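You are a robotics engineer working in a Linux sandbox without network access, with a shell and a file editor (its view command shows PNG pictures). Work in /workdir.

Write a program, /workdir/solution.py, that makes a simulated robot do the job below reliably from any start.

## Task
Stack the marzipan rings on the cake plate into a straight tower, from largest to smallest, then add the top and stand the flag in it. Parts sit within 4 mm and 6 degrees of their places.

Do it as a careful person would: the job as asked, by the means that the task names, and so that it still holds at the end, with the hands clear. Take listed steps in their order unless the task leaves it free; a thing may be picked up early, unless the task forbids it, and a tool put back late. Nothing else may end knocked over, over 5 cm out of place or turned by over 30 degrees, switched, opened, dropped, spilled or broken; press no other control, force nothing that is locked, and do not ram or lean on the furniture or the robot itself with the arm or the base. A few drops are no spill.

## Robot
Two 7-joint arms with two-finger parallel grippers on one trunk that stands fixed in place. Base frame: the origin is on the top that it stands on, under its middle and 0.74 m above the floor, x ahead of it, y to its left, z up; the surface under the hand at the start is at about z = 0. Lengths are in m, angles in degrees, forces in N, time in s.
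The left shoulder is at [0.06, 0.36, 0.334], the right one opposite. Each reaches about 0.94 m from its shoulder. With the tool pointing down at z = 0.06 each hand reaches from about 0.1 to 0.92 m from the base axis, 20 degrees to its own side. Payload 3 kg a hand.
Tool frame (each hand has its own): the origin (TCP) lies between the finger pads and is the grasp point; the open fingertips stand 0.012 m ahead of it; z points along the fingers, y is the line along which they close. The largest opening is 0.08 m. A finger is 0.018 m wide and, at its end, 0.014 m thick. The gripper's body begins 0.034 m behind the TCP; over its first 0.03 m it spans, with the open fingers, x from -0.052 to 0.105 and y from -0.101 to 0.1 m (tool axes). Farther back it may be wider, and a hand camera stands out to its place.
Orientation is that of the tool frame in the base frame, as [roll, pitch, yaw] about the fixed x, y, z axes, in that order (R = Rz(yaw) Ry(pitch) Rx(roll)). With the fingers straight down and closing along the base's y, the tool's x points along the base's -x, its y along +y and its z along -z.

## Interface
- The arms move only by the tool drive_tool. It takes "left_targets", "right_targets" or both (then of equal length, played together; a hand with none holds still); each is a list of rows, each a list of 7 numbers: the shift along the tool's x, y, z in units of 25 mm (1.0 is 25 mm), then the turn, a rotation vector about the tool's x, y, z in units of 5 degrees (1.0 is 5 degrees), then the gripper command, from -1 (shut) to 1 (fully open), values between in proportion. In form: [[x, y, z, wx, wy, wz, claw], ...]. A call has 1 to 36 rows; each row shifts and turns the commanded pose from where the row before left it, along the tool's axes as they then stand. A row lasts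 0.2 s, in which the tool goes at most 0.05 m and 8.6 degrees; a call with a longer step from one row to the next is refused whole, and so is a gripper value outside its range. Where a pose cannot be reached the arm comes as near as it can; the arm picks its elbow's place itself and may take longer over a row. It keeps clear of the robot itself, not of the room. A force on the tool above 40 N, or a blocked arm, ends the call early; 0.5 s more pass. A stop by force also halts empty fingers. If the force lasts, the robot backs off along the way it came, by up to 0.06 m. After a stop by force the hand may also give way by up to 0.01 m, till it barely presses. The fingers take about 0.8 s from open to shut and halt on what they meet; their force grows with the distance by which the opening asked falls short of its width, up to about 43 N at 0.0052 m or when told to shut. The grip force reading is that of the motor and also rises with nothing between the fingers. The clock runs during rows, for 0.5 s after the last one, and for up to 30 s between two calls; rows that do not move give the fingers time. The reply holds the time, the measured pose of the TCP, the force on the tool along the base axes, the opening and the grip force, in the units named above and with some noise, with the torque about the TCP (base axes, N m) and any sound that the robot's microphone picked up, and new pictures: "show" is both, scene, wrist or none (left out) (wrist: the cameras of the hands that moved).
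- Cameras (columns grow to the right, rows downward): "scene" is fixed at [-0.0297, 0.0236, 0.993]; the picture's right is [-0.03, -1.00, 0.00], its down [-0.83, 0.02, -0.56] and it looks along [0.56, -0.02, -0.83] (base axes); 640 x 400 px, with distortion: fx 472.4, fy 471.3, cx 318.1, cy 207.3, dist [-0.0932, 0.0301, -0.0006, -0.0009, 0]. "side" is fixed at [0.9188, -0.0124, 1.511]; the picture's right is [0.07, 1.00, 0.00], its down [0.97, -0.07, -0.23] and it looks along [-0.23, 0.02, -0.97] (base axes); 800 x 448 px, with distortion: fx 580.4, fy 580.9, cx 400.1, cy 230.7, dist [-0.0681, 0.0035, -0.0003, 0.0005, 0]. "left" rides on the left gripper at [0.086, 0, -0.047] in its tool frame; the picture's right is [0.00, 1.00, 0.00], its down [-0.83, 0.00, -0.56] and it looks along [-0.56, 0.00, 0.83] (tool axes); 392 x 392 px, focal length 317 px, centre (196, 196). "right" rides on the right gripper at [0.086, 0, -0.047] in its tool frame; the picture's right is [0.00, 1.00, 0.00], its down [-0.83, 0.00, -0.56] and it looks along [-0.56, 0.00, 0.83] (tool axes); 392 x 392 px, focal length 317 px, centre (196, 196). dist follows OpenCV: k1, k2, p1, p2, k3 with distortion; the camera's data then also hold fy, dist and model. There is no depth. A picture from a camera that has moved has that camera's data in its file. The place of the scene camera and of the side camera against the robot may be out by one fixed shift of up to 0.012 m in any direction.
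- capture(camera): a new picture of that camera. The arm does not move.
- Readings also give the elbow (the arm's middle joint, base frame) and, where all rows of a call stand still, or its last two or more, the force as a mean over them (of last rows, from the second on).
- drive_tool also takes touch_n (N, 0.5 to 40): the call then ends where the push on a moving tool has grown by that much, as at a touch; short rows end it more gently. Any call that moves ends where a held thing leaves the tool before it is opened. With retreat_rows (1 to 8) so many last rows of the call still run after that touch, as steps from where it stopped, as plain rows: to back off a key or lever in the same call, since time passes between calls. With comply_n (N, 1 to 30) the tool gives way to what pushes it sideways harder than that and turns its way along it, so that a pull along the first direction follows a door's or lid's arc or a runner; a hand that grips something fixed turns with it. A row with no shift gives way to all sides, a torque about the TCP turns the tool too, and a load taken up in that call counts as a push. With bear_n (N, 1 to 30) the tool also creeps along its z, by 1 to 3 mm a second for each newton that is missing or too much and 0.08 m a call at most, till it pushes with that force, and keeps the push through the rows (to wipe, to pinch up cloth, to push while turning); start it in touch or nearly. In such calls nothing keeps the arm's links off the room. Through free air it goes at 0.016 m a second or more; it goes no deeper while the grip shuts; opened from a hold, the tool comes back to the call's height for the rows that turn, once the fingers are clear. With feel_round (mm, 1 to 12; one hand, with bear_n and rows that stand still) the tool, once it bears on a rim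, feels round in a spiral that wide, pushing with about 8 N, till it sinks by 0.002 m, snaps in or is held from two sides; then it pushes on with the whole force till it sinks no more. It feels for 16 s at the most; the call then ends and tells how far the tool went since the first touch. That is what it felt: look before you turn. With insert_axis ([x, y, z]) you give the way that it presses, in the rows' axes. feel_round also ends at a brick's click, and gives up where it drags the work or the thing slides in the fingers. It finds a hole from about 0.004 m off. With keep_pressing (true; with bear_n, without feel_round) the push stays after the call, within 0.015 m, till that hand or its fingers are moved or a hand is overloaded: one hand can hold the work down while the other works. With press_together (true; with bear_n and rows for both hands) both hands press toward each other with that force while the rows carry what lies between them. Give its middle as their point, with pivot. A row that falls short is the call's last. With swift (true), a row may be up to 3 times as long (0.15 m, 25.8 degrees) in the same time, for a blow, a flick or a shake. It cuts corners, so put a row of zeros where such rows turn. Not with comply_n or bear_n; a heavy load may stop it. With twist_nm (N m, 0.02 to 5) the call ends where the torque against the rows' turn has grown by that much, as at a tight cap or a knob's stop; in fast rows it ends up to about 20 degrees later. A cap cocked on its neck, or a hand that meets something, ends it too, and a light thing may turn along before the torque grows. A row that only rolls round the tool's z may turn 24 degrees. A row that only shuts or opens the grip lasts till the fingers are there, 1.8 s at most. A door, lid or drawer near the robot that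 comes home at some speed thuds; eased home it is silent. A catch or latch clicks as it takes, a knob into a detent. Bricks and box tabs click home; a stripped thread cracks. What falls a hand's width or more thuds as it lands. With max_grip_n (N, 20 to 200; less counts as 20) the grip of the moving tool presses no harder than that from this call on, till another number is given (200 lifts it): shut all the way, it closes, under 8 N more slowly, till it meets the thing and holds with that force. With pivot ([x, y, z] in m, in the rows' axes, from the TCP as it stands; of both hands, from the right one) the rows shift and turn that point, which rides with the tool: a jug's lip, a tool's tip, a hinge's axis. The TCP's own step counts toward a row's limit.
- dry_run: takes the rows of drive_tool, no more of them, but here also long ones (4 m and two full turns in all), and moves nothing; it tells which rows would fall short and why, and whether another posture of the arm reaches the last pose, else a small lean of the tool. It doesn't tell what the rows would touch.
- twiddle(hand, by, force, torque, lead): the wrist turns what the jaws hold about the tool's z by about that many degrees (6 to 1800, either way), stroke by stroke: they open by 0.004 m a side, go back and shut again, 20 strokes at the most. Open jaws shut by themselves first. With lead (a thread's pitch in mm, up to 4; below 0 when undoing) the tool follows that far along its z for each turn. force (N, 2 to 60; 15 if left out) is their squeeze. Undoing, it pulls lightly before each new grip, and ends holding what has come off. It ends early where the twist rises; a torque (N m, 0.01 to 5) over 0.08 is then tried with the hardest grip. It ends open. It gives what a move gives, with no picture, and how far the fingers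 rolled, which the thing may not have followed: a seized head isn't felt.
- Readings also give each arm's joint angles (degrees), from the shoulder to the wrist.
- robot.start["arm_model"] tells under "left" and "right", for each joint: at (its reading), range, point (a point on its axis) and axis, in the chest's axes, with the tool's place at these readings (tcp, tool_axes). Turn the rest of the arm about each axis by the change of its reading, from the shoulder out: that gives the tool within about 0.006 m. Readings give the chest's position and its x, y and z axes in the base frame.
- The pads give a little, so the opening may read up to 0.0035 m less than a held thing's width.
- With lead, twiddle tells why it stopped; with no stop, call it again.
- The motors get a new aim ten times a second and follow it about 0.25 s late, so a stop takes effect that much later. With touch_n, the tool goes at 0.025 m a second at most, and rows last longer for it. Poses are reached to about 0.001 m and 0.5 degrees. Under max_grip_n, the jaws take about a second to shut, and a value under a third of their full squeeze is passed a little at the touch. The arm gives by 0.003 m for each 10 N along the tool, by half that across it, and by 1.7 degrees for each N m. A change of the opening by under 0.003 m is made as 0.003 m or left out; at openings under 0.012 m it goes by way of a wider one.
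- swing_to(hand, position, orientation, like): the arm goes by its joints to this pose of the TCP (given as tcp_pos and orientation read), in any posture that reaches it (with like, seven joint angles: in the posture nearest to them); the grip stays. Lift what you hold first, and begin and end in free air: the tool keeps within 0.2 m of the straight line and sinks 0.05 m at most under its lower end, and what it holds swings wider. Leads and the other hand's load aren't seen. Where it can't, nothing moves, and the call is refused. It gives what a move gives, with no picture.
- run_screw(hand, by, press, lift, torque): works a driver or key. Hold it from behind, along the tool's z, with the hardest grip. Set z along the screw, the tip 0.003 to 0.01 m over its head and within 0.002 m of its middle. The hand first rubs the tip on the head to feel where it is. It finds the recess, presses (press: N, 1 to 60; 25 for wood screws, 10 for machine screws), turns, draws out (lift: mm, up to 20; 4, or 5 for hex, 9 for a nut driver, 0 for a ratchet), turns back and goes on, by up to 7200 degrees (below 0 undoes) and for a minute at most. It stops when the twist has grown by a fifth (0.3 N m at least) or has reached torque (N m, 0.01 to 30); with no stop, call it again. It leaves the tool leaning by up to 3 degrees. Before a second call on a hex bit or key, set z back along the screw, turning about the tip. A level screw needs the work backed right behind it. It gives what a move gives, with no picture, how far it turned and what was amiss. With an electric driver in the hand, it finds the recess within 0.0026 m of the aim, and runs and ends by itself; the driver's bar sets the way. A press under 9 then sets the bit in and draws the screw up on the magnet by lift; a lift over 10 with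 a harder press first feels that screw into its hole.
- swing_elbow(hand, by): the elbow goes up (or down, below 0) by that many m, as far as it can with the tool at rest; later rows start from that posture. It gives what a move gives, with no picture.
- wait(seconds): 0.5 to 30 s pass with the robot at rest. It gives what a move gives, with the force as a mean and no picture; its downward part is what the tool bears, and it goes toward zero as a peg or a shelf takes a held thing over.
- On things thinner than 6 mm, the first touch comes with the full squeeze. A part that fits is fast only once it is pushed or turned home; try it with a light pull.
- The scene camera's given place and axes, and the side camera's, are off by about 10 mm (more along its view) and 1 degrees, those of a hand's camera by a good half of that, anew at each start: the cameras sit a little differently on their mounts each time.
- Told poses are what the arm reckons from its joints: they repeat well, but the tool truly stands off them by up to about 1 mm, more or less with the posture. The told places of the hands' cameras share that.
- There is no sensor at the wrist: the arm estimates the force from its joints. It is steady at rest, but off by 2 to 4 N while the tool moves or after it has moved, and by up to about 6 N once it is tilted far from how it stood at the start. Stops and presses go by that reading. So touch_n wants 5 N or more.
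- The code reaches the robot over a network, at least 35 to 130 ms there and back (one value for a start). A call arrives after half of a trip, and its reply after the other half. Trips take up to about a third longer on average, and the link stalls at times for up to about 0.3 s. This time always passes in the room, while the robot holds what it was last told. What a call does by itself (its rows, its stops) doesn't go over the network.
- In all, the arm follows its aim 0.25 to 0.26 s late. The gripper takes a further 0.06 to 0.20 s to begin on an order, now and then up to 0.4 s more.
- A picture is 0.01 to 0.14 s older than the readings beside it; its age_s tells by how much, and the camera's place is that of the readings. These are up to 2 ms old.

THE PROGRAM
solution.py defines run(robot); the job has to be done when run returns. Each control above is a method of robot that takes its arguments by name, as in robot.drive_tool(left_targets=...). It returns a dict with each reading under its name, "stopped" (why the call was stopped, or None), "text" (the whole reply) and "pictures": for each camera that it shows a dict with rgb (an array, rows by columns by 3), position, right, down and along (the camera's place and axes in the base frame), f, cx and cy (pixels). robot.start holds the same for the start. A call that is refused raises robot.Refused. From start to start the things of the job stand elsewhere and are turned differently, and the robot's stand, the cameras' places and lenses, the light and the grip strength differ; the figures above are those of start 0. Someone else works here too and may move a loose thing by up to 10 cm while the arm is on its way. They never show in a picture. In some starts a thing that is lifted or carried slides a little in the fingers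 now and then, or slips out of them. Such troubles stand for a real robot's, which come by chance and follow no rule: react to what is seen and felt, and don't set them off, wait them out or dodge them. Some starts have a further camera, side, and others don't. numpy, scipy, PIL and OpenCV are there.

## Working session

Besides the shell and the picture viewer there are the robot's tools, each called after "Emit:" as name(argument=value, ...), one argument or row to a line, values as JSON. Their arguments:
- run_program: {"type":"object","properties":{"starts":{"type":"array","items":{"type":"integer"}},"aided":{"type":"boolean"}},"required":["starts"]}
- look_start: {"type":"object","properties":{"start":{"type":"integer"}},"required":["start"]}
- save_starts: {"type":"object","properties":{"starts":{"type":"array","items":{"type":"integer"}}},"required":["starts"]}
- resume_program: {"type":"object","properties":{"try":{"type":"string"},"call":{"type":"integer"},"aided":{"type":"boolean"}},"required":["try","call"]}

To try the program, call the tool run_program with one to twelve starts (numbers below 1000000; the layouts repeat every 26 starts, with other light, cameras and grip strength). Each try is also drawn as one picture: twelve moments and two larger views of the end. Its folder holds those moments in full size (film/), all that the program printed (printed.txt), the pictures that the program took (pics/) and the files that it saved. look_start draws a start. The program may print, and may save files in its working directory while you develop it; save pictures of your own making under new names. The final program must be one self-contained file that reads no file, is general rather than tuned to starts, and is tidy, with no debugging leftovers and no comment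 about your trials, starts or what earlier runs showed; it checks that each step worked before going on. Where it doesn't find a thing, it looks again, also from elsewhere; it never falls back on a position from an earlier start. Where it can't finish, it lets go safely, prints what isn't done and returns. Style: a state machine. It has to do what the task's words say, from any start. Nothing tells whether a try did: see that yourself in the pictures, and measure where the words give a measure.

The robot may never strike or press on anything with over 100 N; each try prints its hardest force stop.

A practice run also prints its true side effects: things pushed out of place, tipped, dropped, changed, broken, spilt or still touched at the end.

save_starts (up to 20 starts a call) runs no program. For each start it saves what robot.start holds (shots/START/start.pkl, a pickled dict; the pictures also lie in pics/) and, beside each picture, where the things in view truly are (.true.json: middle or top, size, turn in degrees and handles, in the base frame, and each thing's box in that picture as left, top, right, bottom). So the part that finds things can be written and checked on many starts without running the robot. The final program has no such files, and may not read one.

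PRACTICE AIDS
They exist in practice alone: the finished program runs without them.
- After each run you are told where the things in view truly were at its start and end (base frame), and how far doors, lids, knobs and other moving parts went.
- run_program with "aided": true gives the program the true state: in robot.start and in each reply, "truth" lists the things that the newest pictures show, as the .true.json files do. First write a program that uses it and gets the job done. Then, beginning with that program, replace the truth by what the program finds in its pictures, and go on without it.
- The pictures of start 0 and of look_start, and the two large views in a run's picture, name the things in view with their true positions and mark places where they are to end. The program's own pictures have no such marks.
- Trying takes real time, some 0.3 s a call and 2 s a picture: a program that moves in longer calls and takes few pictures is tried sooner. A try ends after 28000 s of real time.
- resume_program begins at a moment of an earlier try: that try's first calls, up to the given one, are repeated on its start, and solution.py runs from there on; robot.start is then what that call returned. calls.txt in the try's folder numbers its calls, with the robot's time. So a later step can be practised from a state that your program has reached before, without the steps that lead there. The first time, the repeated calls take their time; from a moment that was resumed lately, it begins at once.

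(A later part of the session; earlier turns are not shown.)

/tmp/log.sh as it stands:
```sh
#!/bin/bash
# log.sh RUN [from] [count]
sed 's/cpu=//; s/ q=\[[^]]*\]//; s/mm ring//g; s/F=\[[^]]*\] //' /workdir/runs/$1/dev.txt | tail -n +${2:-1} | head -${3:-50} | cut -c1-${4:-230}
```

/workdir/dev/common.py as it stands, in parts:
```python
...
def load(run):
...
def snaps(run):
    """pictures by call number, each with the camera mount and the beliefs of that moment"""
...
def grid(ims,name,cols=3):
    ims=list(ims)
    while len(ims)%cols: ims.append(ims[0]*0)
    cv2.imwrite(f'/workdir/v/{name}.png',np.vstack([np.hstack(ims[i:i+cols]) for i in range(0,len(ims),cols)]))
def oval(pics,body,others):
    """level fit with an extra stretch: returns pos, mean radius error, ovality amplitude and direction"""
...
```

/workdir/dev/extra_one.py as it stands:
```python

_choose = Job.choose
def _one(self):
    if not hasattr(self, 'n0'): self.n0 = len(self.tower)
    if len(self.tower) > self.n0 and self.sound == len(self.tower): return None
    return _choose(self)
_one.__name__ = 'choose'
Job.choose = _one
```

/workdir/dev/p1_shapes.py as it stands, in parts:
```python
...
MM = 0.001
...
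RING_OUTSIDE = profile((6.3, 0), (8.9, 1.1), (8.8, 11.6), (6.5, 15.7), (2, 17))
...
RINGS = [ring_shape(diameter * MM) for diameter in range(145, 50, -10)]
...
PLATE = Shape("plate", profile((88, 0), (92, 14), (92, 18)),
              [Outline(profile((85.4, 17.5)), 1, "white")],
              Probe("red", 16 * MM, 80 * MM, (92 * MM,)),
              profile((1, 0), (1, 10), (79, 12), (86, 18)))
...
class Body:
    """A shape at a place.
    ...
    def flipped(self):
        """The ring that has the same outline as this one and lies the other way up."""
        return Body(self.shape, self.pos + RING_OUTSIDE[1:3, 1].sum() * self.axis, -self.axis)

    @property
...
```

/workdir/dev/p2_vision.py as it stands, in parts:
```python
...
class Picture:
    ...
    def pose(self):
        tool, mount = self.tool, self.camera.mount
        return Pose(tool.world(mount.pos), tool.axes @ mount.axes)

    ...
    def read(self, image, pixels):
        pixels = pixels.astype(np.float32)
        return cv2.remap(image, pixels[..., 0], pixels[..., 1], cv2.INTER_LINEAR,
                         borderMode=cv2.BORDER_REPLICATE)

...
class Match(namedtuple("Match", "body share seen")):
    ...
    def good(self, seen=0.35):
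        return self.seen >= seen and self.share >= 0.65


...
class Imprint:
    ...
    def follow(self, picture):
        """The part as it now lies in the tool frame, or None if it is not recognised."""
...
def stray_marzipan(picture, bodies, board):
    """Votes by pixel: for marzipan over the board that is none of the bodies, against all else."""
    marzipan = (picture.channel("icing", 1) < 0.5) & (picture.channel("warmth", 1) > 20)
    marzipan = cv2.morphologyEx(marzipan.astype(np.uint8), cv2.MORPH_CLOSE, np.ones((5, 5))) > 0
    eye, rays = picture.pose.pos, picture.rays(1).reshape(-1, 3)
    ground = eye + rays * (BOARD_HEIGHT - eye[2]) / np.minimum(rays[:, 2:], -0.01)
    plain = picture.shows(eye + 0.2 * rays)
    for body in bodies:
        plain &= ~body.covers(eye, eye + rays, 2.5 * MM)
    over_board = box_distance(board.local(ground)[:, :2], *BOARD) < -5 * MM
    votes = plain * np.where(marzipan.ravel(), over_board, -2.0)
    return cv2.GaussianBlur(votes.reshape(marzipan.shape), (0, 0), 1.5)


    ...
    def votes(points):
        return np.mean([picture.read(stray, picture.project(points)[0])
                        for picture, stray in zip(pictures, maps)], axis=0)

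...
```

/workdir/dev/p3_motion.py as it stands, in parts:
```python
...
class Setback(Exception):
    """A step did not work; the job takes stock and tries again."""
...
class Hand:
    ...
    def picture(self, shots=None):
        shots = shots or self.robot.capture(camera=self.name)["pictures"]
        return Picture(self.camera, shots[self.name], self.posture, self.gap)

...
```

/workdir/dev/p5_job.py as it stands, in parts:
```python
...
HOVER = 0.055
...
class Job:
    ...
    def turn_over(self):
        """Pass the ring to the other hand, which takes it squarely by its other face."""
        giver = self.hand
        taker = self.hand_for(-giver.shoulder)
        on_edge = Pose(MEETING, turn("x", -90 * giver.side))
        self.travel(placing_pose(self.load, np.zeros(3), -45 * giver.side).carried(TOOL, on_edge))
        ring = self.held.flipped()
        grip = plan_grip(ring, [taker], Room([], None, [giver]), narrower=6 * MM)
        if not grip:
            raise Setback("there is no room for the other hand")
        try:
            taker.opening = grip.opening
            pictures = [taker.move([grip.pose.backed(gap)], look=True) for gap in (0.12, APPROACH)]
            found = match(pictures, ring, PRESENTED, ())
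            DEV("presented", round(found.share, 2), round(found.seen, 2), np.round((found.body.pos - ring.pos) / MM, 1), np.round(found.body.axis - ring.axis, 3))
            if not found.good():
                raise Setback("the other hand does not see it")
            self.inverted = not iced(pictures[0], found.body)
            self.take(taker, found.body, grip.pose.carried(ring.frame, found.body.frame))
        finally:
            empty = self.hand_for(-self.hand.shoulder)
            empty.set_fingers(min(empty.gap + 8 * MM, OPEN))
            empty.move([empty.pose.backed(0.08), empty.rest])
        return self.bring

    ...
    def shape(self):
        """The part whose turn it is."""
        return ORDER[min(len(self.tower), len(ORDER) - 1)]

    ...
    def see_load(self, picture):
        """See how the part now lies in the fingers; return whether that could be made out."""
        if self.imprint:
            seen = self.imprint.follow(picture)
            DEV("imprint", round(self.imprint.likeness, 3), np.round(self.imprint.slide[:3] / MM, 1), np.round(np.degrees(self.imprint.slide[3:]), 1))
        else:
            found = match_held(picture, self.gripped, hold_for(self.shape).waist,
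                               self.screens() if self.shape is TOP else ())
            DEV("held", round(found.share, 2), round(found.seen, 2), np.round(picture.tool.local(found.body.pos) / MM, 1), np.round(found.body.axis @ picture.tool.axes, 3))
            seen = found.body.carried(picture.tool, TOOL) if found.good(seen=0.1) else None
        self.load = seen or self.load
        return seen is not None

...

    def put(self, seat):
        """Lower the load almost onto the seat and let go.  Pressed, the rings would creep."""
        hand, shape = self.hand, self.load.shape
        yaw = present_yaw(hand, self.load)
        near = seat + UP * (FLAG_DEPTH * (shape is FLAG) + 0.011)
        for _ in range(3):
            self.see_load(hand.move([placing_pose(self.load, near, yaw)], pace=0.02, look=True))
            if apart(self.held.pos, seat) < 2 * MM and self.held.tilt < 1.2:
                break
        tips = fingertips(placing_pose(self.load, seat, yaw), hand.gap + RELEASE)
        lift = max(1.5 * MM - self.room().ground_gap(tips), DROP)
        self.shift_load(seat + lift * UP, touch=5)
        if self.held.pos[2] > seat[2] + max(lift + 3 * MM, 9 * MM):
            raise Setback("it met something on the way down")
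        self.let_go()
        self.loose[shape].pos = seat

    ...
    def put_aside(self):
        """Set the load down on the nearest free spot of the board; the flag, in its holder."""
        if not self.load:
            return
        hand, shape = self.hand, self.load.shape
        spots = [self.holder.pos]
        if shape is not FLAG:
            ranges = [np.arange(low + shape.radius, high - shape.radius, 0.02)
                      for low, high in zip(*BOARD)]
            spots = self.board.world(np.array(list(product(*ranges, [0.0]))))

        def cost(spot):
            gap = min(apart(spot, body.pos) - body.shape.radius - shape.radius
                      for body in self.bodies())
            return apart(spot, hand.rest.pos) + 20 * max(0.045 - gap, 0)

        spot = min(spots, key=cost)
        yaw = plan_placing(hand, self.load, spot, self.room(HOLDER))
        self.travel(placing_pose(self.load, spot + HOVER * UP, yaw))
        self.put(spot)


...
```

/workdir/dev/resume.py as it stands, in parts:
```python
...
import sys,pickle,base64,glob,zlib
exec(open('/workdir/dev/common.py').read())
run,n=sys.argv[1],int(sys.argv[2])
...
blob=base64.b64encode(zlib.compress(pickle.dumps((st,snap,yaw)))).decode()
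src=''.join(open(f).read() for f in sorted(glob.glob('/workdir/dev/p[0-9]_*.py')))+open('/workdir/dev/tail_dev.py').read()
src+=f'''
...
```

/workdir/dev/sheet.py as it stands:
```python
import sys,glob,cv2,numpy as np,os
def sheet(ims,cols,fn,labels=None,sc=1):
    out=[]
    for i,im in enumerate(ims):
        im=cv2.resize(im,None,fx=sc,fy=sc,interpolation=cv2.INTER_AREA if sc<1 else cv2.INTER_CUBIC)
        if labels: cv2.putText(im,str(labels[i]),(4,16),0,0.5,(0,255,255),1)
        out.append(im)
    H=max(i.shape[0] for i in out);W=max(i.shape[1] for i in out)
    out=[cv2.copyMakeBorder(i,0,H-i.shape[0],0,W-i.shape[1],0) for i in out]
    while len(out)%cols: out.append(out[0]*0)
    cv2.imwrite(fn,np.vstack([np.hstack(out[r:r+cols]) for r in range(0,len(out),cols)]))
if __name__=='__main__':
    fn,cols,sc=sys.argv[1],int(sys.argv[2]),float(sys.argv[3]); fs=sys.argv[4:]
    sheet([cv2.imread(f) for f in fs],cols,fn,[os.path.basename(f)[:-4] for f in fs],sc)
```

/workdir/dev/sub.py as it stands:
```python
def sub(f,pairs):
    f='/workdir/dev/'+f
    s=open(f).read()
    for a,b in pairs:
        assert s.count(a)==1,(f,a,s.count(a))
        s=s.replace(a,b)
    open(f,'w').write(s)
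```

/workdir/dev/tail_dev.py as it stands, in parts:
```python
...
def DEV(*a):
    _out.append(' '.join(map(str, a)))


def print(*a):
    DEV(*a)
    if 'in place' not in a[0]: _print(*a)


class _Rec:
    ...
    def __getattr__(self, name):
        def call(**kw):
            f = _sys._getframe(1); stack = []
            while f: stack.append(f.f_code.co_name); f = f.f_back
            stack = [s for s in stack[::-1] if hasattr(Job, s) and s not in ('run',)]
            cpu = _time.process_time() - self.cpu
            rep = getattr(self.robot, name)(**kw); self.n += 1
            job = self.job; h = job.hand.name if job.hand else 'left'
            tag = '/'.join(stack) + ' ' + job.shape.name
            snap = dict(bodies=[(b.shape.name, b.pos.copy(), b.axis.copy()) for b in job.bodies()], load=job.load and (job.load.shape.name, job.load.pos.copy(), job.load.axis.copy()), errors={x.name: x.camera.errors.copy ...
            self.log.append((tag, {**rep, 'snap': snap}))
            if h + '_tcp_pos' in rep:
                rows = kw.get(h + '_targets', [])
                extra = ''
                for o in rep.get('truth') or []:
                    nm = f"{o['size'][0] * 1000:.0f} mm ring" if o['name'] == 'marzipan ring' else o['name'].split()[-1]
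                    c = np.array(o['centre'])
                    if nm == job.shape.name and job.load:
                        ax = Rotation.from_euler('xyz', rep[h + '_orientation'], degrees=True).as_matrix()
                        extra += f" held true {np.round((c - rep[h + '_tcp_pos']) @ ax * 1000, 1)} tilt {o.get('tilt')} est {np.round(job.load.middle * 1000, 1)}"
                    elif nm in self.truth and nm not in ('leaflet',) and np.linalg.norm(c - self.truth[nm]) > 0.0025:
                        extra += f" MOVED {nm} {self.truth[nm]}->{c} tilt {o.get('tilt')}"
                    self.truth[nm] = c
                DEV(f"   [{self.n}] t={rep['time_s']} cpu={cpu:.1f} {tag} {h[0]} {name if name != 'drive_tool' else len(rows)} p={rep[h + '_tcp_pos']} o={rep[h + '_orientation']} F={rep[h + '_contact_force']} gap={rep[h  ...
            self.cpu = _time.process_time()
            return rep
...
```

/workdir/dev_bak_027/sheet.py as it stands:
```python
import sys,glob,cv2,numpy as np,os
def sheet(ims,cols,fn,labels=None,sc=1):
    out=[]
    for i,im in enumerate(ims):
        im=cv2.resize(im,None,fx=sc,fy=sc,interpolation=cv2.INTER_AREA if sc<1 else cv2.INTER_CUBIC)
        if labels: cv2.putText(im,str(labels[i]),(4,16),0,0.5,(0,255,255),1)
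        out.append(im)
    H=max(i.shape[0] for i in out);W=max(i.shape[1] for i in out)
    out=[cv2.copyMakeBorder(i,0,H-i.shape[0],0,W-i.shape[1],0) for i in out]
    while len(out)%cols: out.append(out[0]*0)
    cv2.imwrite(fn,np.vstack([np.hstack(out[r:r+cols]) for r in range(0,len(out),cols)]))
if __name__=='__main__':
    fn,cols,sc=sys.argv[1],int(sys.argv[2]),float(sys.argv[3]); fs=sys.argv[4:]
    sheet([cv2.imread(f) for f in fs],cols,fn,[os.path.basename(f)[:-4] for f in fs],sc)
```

View /workdir/v/pr.png

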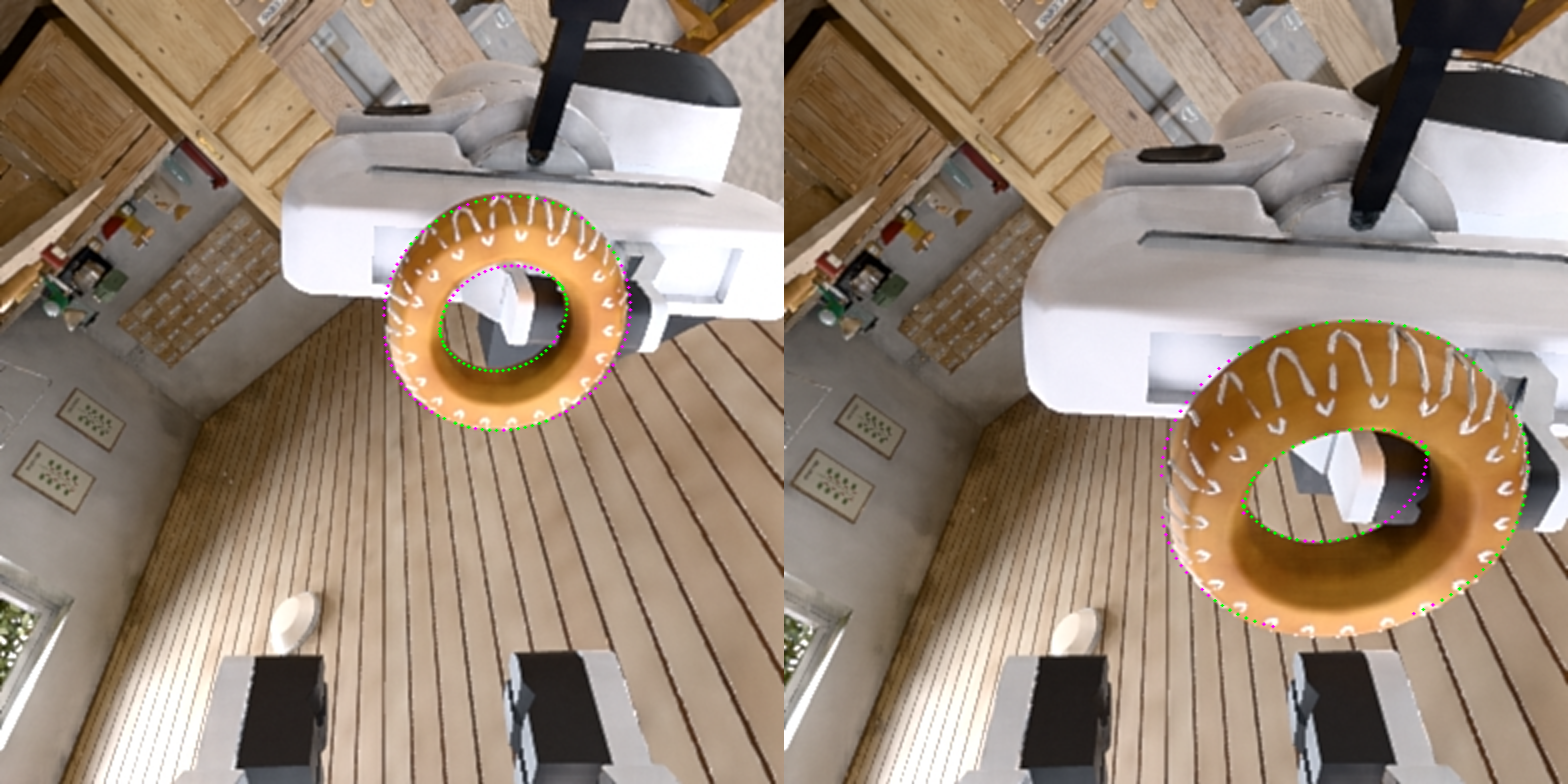

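```bash
cd /workdir/dev; cat > _e.py <<'E'
from sub import sub
sub('p1_shapes.py',[
('''        return Body(self.shape, self.pos + RING_OUTSIDE[1:3, 1].sum() * self.axis, -self.axis)
''','''        rise = RING_OUTSIDE[1:3, 1].sum()
        return Body(self.shape, self.pos + rise * self.axis, -self.axis, self.side)
'''),
])
sub('p2_vision.py',[
('''    eye, rays = picture.pose.pos, picture.rays(1).reshape(-1, 3)
''','''    marzipan = marzipan[::2, ::2]
    eye, rays = picture.pose.pos, picture.rays(2).reshape(-1, 3)
'''),
('''    return cv2.GaussianBlur(votes.reshape(marzipan.shape), (0, 0), 1.5)''','''    return cv2.pyrUp(votes.reshape(marzipan.shape))'''),
])
sub('p5_job.py',[
('''            if not found.good():
                raise Setback("the other hand does not see it")''','''            if found.share < 0.5:
                raise Setback("the other hand does not see it")'''),
('''        if self.imprint:
            seen = self.imprint.follow(picture)
            DEV("imprint", round(self.imprint.likeness, 3), np.round(self.imprint.slide[:3] / MM, 1), np.round(np.degrees(self.imprint.slide[3:]), 1))
''','''        if self.load.shape in RINGS:
            seen = self.imprint and self.imprint.follow(picture)
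            if self.imprint: DEV("imprint", round(self.imprint.likeness, 3), np.round(self.imprint.slide[:3] / MM, 1), np.round(np.degrees(self.imprint.slide[3:]), 1))
'''),
('''    def put(self, seat):
        """Lower the load almost onto the seat and let go.  Pressed, the rings would creep."""''',
'''    def put(self, seat, drop=9 * MM):
        """Lower the load almost onto the seat and let go.  Pressed, the rings would creep."""'''),
("max(lift + 3 * MM, 9 * MM):","max(lift + 3 * MM, drop):"),
("        self.put(spot)\n","        self.put(spot, drop=HOVER)\n"),
])
E
python3 _e.py
python3 - <<'E'
s=open('/workdir/dev/tail_dev.py').read()
s=s.replace("job = self.job; h = job.hand.name if job.hand else 'left'","job = self.job; h = kw.get('hand') or kw.get('camera') or ('left' if 'left_targets' in kw else 'right'); hh = job.hand.name")
s=s.replace("""ax = Rotation.from_euler('xyz', rep[h + '_orientation'], degrees=True).as_matrix()
                        extra += f" held true {np.round((c - rep[h + '_tcp_pos'])""","""ax = Rotation.from_euler('xyz', rep[hh + '_orientation'], degrees=True).as_matrix()
                        extra += f" held true {np.round((c - rep[hh + '_tcp_pos'])""").replace("if nm == job.shape.name and job.load:","if nm == job.shape.name and job.load and hh + '_tcp_pos' in rep:")
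open('/workdir/dev/tail_dev.py','w').write(s)
E
python3 resume.py 026_start74 115 extra_one.py
```

```text
recover 75 mm ring -> search/lookouts/look/travel 75 mm ring
```

Emit:
resume_program(
  try="026_start74",
  call=115,
  aided=true,
)

```text
start 74: the program ran to its end; ended at 473 s after 83 calls; force stops 0; side effects: none; picture: runs/030_start74/film.png
truly, at the start (base frame, m): blue-rimmed cake plate middle [0.474, -0.064, 0.02], turned 88.0 degrees; marzipan ring middle [0.419, -0.453, 0.02], turned 104.0 degrees; marzipan ring middle [0.435, 0.122, 0.02], turned 88.0 degrees; marzipan ring middle [0.636, -0.464, 0.02], turned -34.0 degrees; marzipan ring middle [0.431, 0.363, 0.02], turned -82.0 degrees; marzipan ring middle [0.413, -0.242, 0.02], turned 88.0 degrees; marzipan ring middle [0.634, 0.335, 0.02], turned -17.0 degrees; marzipan ring middle [0.534, -0.241, 0.02], turned 95.0 degrees; marzipan ring middle [0.601, 0.162, 0.02], turned 88.0 degrees; marzipan ring middle [0.687, -0.198, 0.019], turned 1.0 degrees; marzipan ring middle [0.633, 0.066, 0.02], turned 88.0 degrees; marzipan top middle [0.698, -0.114, 0.02], turned 130.0 degrees; cake flag middle [0.646, 0.002, 0.064], turned 88.0 degrees; cake board middle [0.519, -0.065, 0.013], turned 88.0 degrees
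truly, at the end (base frame, m): blue-rimmed cake plate middle [0.474, -0.064, 0.02], turned 88.0 degrees; marzipan ring middle [0.474, -0.065, 0.031], turned 105.0 degrees; marzipan ring middle [0.473, -0.065, 0.048], turned 59.0 degrees; marzipan ring middle [0.474, -0.064, 0.065], turned -34.0 degrees; marzipan ring middle [0.474, -0.064, 0.082], turned -81.0 degrees; marzipan ring middle [0.474, -0.064, 0.099], turned 87.0 degrees; marzipan ring middle [0.473, -0.065, 0.116], turned -17.0 degrees; marzipan ring middle [0.476, -0.066, 0.133], turned 95.0 degrees; marzipan ring middle [0.477, -0.065, 0.15], turned 65.0 degrees; marzipan ring middle [0.687, -0.198, 0.019], turned 1.0 degrees; marzipan ring middle [0.633, 0.066, 0.02], turned 88.0 degrees; marzipan top middle [0.698, -0.114, 0.02], turned 130.0 degrees; cake flag middle [0.646, 0.002, 0.064], turned 88.0 degrees; cake board middle [0.519, -0.065, 0.013], turned 88.0 degrees; ring cake leaflet middle [0.176, -0.025, 0.133], turned 92.0 degrees
75 mm ring: 3.3 mm and 0.0 degrees off
75 mm ring: 3.9 mm and 0.0 degrees off
75 mm ring: 2.6 mm and 0.0 degrees off
75 mm ring: 3.6 mm and 0.0 degrees off
```

```bash
cd /workdir; /tmp/log.sh 030_start74 8 60 | grep -v '^survey\|survey/'
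```

```text
tumbled [0.534 0.034 0.033] [0.15 0.3  0.94] 0.79 3010
   [126] t=314.5 1.2 inspect/look/use/travel 75  r 28 p=[0.6606, -0.4595, 0.334] o=[179.8, -0.1, 179.9] gap=0.0801 0.1 
   [127] t=318.9 0.1 inspect/look/travel 75  l 19 p=[0.5509, 0.0605, 0.1567] o=[-179.8, 0.0, 60.3] gap=0.0801 0.2 
   [128] t=321.1 0.4 inspect/travel 75  l 6 p=[0.5197, 0.0646, 0.0838] o=[179.6, 21.4, 59.8] gap=0.0343 0.0 
   [129] t=324.2 0.1 grasp/take 75  l 12 p=[0.5108, 0.0492, 0.041] o=[-179.6, 20.1, 60.1] gap=0.0343 0.1 
share at grip 0.95 0.29 [-1.5  0.1  1.3]
   [130] t=326.0 0.0 grasp/take 75  l 3 p=[0.5108, 0.0492, 0.041] o=[-179.6, 20.2, 60.1] gap=0.0174 14.5 
   [131] t=327.5 0.0 grasp 75  l 5 p=[0.5139, 0.0542, 0.0752] o=[-179.6, 20.1, 60.1] gap=0.0174 13.4  held true [ 0.2 27.8 11.7] tilt 161 est [ 0.  28.   6.5]
   [132] t=332.8 0.1 turn_over/travel 75  l 23 p=[0.5607, 0.0138, 0.3999] o=[-90.7, 44.9, 179.3] gap=0.0172 13.0  held true [ 0.2 27.7 14.9] tilt 91 est [ 0.  28.   6.5]
   [133] t=338.5 0.8 turn_over 75  r 22 p=[0.6003, -0.123, 0.3598] o=[89.8, 50.2, 179.8] gap=0.0281 0.1  held true [ 0.1 27.7 14.9] tilt 91 est [ 0.  28.   6.5]
   [134] t=340.1 0.0 turn_over 75  r 5 p=[0.6017, -0.0481, 0.3618] o=[89.1, 50.2, 179.0] gap=0.0281 0.1  held true [ 0.1 27.7 15. ] tilt 91 est [ 0.  28.   6.5]
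presented 0.8 1.85 [-0.  -3.8  1.3] [-0.032  0.001 -0.019]
   [135] t=342.9 0.1 turn_over/take 75  r 11 p=[0.602, -0.0074, 0.3634] o=[87.0, 52.2, 175.6] gap=0.0281 0.1  held true [ 0.1 27.7 14.8] tilt 91 est [ 0.  28.   6.5]
share at grip 0.67 0.29 [ 0.   0.6 -2.2]
   [136] t=344.7 0.0 turn_over/take 75  r 3 p=[0.6007, -0.0068, 0.3649] o=[87.2, 52.0, 176.1] gap=0.0172 12.4  held true [ 0.2 27.2 14.5] tilt 91 est [ 0.  28.   6.5]
   [138] t=346.6 0.1 turn_over 75  l 3 p=[0.5624, 0.0144, 0.3986] o=[-90.2, 45.0, 179.9] gap=0.0247 0.1  held true [ 0.7 24.3  6.2] tilt 91 est [ 0.  28.   6.5]
   [139] t=352.1 0.0 turn_over 75  l 25 p=[0.6598, 0.4589, 0.3352] o=[179.9, -0.3, 179.7] gap=0.0247 0.0  held true [ 0.7 24.3  6.2] tilt 91 est [ 0.  28.   6.5]
   [140] t=355.9 0.1 carry/travel 75  r 16 p=[0.4973, -0.0807, 0.2105] o=[-179.9, -0.1, -124.1] gap=0.0174 13.1  held true [ 0.9 23.9  6.5] tilt 1 est [ 0.  28.   6.5]
imprint 0.803 [ 0. -0. -0.] [-0.1 -0.3  0.2]
   [141] t=359.0 1.2 set_down/put 75  r 6 p=[0.4971, -0.0803, 0.1671] o=[-179.9, -0.1, -124.1] gap=0.0174 13.3  held true [ 1.6 24.4  6.1] tilt 1 est [-0.1 28.   6.4]
imprint 0.803 [ 0.   0.1 -0. ] [-0.  -0.2  0.2]
   [142] t=361.4 1.1 set_down/put/shift_load 75  r 4 p=[0.4965, -0.0807, 0.1566] o=[-179.9, -0.1, -124.1] gap=0.0174 13.2  held true [ 1.  24.1  6.6] tilt 1 est [-0.1 28.1  6.5]
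   [143] t=362.8 0.0 set_down/put/let_go 75  r 3 p=[0.4965, -0.0807, 0.1565] o=[-179.9, -0.1, -124.1] gap=0.0304 0.1 
   [144] t=364.3 0.0 set_down/put/let_go 75  r 5 p=[0.4967, -0.0812, 0.1916] o=[-179.9, -0.1, -124.1] gap=0.0304 0.1 
   [145] t=366.1 0.1 verify/look/travel 75  r 6 p=[0.4565, -0.0905, 0.2762] o=[-179.9, 0.0, -124.1] gap=0.0801 0.0 
   [146] t=369.7 0.2 verify/look/travel 75  r 14 p=[0.4955, -0.0864, 0.2742] o=[179.6, 0.1, -44.3] gap=0.0801 0.1 
75 : 3.3 mm and 0.0 degrees off
   [147] t=373.8 0.5 inspect/look/travel 75  r 15 p=[0.4566, -0.0901, 0.2744] o=[179.9, 0.4, -129.7] gap=0.0801 0.1 
   [148] t=376.2 0.9 inspect/travel 75  r 5 p=[0.5003, -0.0818, 0.2013] o=[179.9, -0.3, -119.9] gap=0.0382 0.1 
   [149] t=379.0 0.1 grasp/take 75  r 11 p=[0.4999, -0.0824, 0.1561] o=[-179.9, 0.1, -119.9] gap=0.0341 0.1 
share at grip 0.86 0.09 [-0.7  0.7 -0.1]
   [150] t=380.8 0.0 grasp/take 75  r 3 p=[0.4999, -0.0824, 0.156] o=[-179.9, 0.1, -120.0] gap=0.0172 12.3  MOVED 75  [ 0.476 -0.068  0.15 ]->[ 0.478 -0.071  0.15 ] tilt 0
   [152] t=382.5 0.0 grasp 75  r 5 p=[0.4998, -0.0823, 0.1914] o=[-179.9, 0.1, -120.0] gap=0.0172 12.1  held true [ 1.1 24.5  6.4] tilt 0 est [ 0.  28.   6.5]
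   [153] t=383.9 0.0 carry/travel 75  r 4 p=[0.498, -0.0787, 0.2116] o=[-179.8, 0.2, -120.0] gap=0.0172 11.8  held true [ 1.8 24.4  6.5] tilt 0 est [ 0.  28.   6.5]
imprint 0.998 [-0.  -0.   0.1] [-0.2 -0.2 -0. ]
   [154] t=385.9 0.1 set_down/put 75  r 6 p=[0.4976, -0.0786, 0.1669] o=[180.0, -0.3, -120.0] gap=0.0172 12.2  held true [ 0.7 24.5  6.9] tilt 0 est [-0.  28.   6.5]
imprint 0.997 [-0.  -0.   0.1] [-0.2 -0.2  0.1]
   [155] t=387.3 0.0 set_down/put/shift_load 75  r 4 p=[0.4982, -0.0791, 0.1573] o=[180.0, -0.3, -120.0] gap=0.0172 12.9  held true [ 1.  23.9  6.3] tilt 0 est [-0.1 28.   6.5]
   [156] t=388.6 0.0 set_down/put/let_go 75  r 3 p=[0.4982, -0.0792, 0.1572] o=[180.0, -0.3, -120.0] gap=0.0302 0.0 
   [157] t=390.2 0.0 set_down/put/let_go 75  r 5 p=[0.4983, -0.0784, 0.1919] o=[180.0, -0.3, -120.0] gap=0.0302 0.0 
   [158] t=392.0 0.1 verify/look/travel 75  r 6 p=[0.4581, -0.0919, 0.2748] o=[-179.9, -0.1, -120.0] gap=0.0801 0.0 
   [159] t=395.5 0.2 verify/look/travel 75  r 14 p=[0.4973, -0.0846, 0.2752] o=[-179.9, 0.1, -40.3] gap=0.0801 0.1 
75 : 3.9 mm and 0.0 degrees off
   [160] t=399.8 0.7 inspect/look/travel 75  r 15 p=[0.4566, -0.0916, 0.2746] o=[180.0, 0.2, -129.7] gap=0.0801 0.1 
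   [161] t=402.1 0.7 inspect/travel 75  r 5 p=[0.5002, -0.0821, 0.2006] o=[-179.9, 0.1, -120.0] gap=0.0452 0.1 
   [162] t=405.0 0.1 grasp/take 75  r 11 p=[0.5005, -0.0817, 0.1567] o=[180.0, 0.1, -120.0] gap=0.0343 0.1 
share at grip 0.89 0.11 [-1.1  0.5 -0.1]
   [163] t=406.8 0.0 grasp/take 75  r 3 p=[0.5006, -0.0818, 0.1566] o=[179.8, 0.2, -120.0] gap=0.0174 12.6  MOVED 75  [ 0.477 -0.068  0.15 ]->[ 0.48 -0.07  0.15] tilt 0
   [165] t=408.5 0.1 grasp 75  r 5 p=[0.5004, -0.0822, 0.1913] o=[179.7, 0.2, -120.0] gap=0.0174 12.4  held true [ 0.2 24.6  7.4] tilt 0 est [ 0.  28.   6.5]
   [166] t=409.9 0.0 carry/travel 75  r 4 p=[0.4977, -0.0788, 0.2121] o=[-179.9, -0.3, -120.0] gap=0.0174 12.3  held true [ 0.1 23.8  7.1] tilt 1 est [ 0.  28.   6.5]
```

```bash
cd /workdir; python3 - <<'E'
import sys; sys.path.insert(0,'/workdir/dev')
exec(open('/workdir/dev/common.py').read())
S=snaps('030_start74'); print(list(S))
ims=[]
for n in (134,135,137,140,145,146):
    p=S[n]; im=cv2.resize(p.rgb[...,::-1].astype('u1'),(660,660),interpolation=cv2.INTER_CUBIC); cv2.putText(im,f'{n} {p.tag}',(5,15),0,.5,(0,0,255),1); ims.append(im)
grid(ims,'ho',3)
E
```

```text
[116, 117, 118, 120, 121, 122, 123, 124, 125, 127, 128, 129, 133, 134, 135, 140, 141, 145, 146, 147, 148, 149, 153, 154, 158, 159, 160, 161, 162, 166, 167, 171, 172, 173, 174, 175, 179, 180, 184, 185, 186, 187, 188, 192, 193, 197, 198]Traceback (most recent call last):
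  File "<stdin>", line 6, in <module>
KeyError: 137
```

View /workdir/v/ho.png

```text
The path /workdir/v/ho.png does not exist. Please provide a valid path.
```

```bash
cd /workdir; python3 - <<'E'
import sys; sys.path.insert(0,'/workdir/dev')
exec(open('/workdir/dev/common.py').read())
S=snaps('030_start74')
ims=[]
for n in (134,135,140,145,146,198):
    p=S[n]; im=cv2.resize(p.rgb[...,::-1].astype('u1'),(600,600),interpolation=cv2.INTER_CUBIC); cv2.putText(im,f'{n} {p.tag}',(5,15),0,.5,(0,0,255),1); ims.append(im)
grid(ims,'ho',3)
for ns in ((145,146),(197,198)):
    P=[S[n] for n in ns]; B=P[0].before
    print(oval(P,B[RINGS[7]],[b for s,b in B.items() if s not in (RINGS[7],PLATE)]))
E
```

```text
pos [476.2 -67.3] dr -0.38 oval 0.32 short dir 154 med 0.30
pos [477.2 -64.9] dr -0.28 oval 0.14 short dir 146 med 0.43
```

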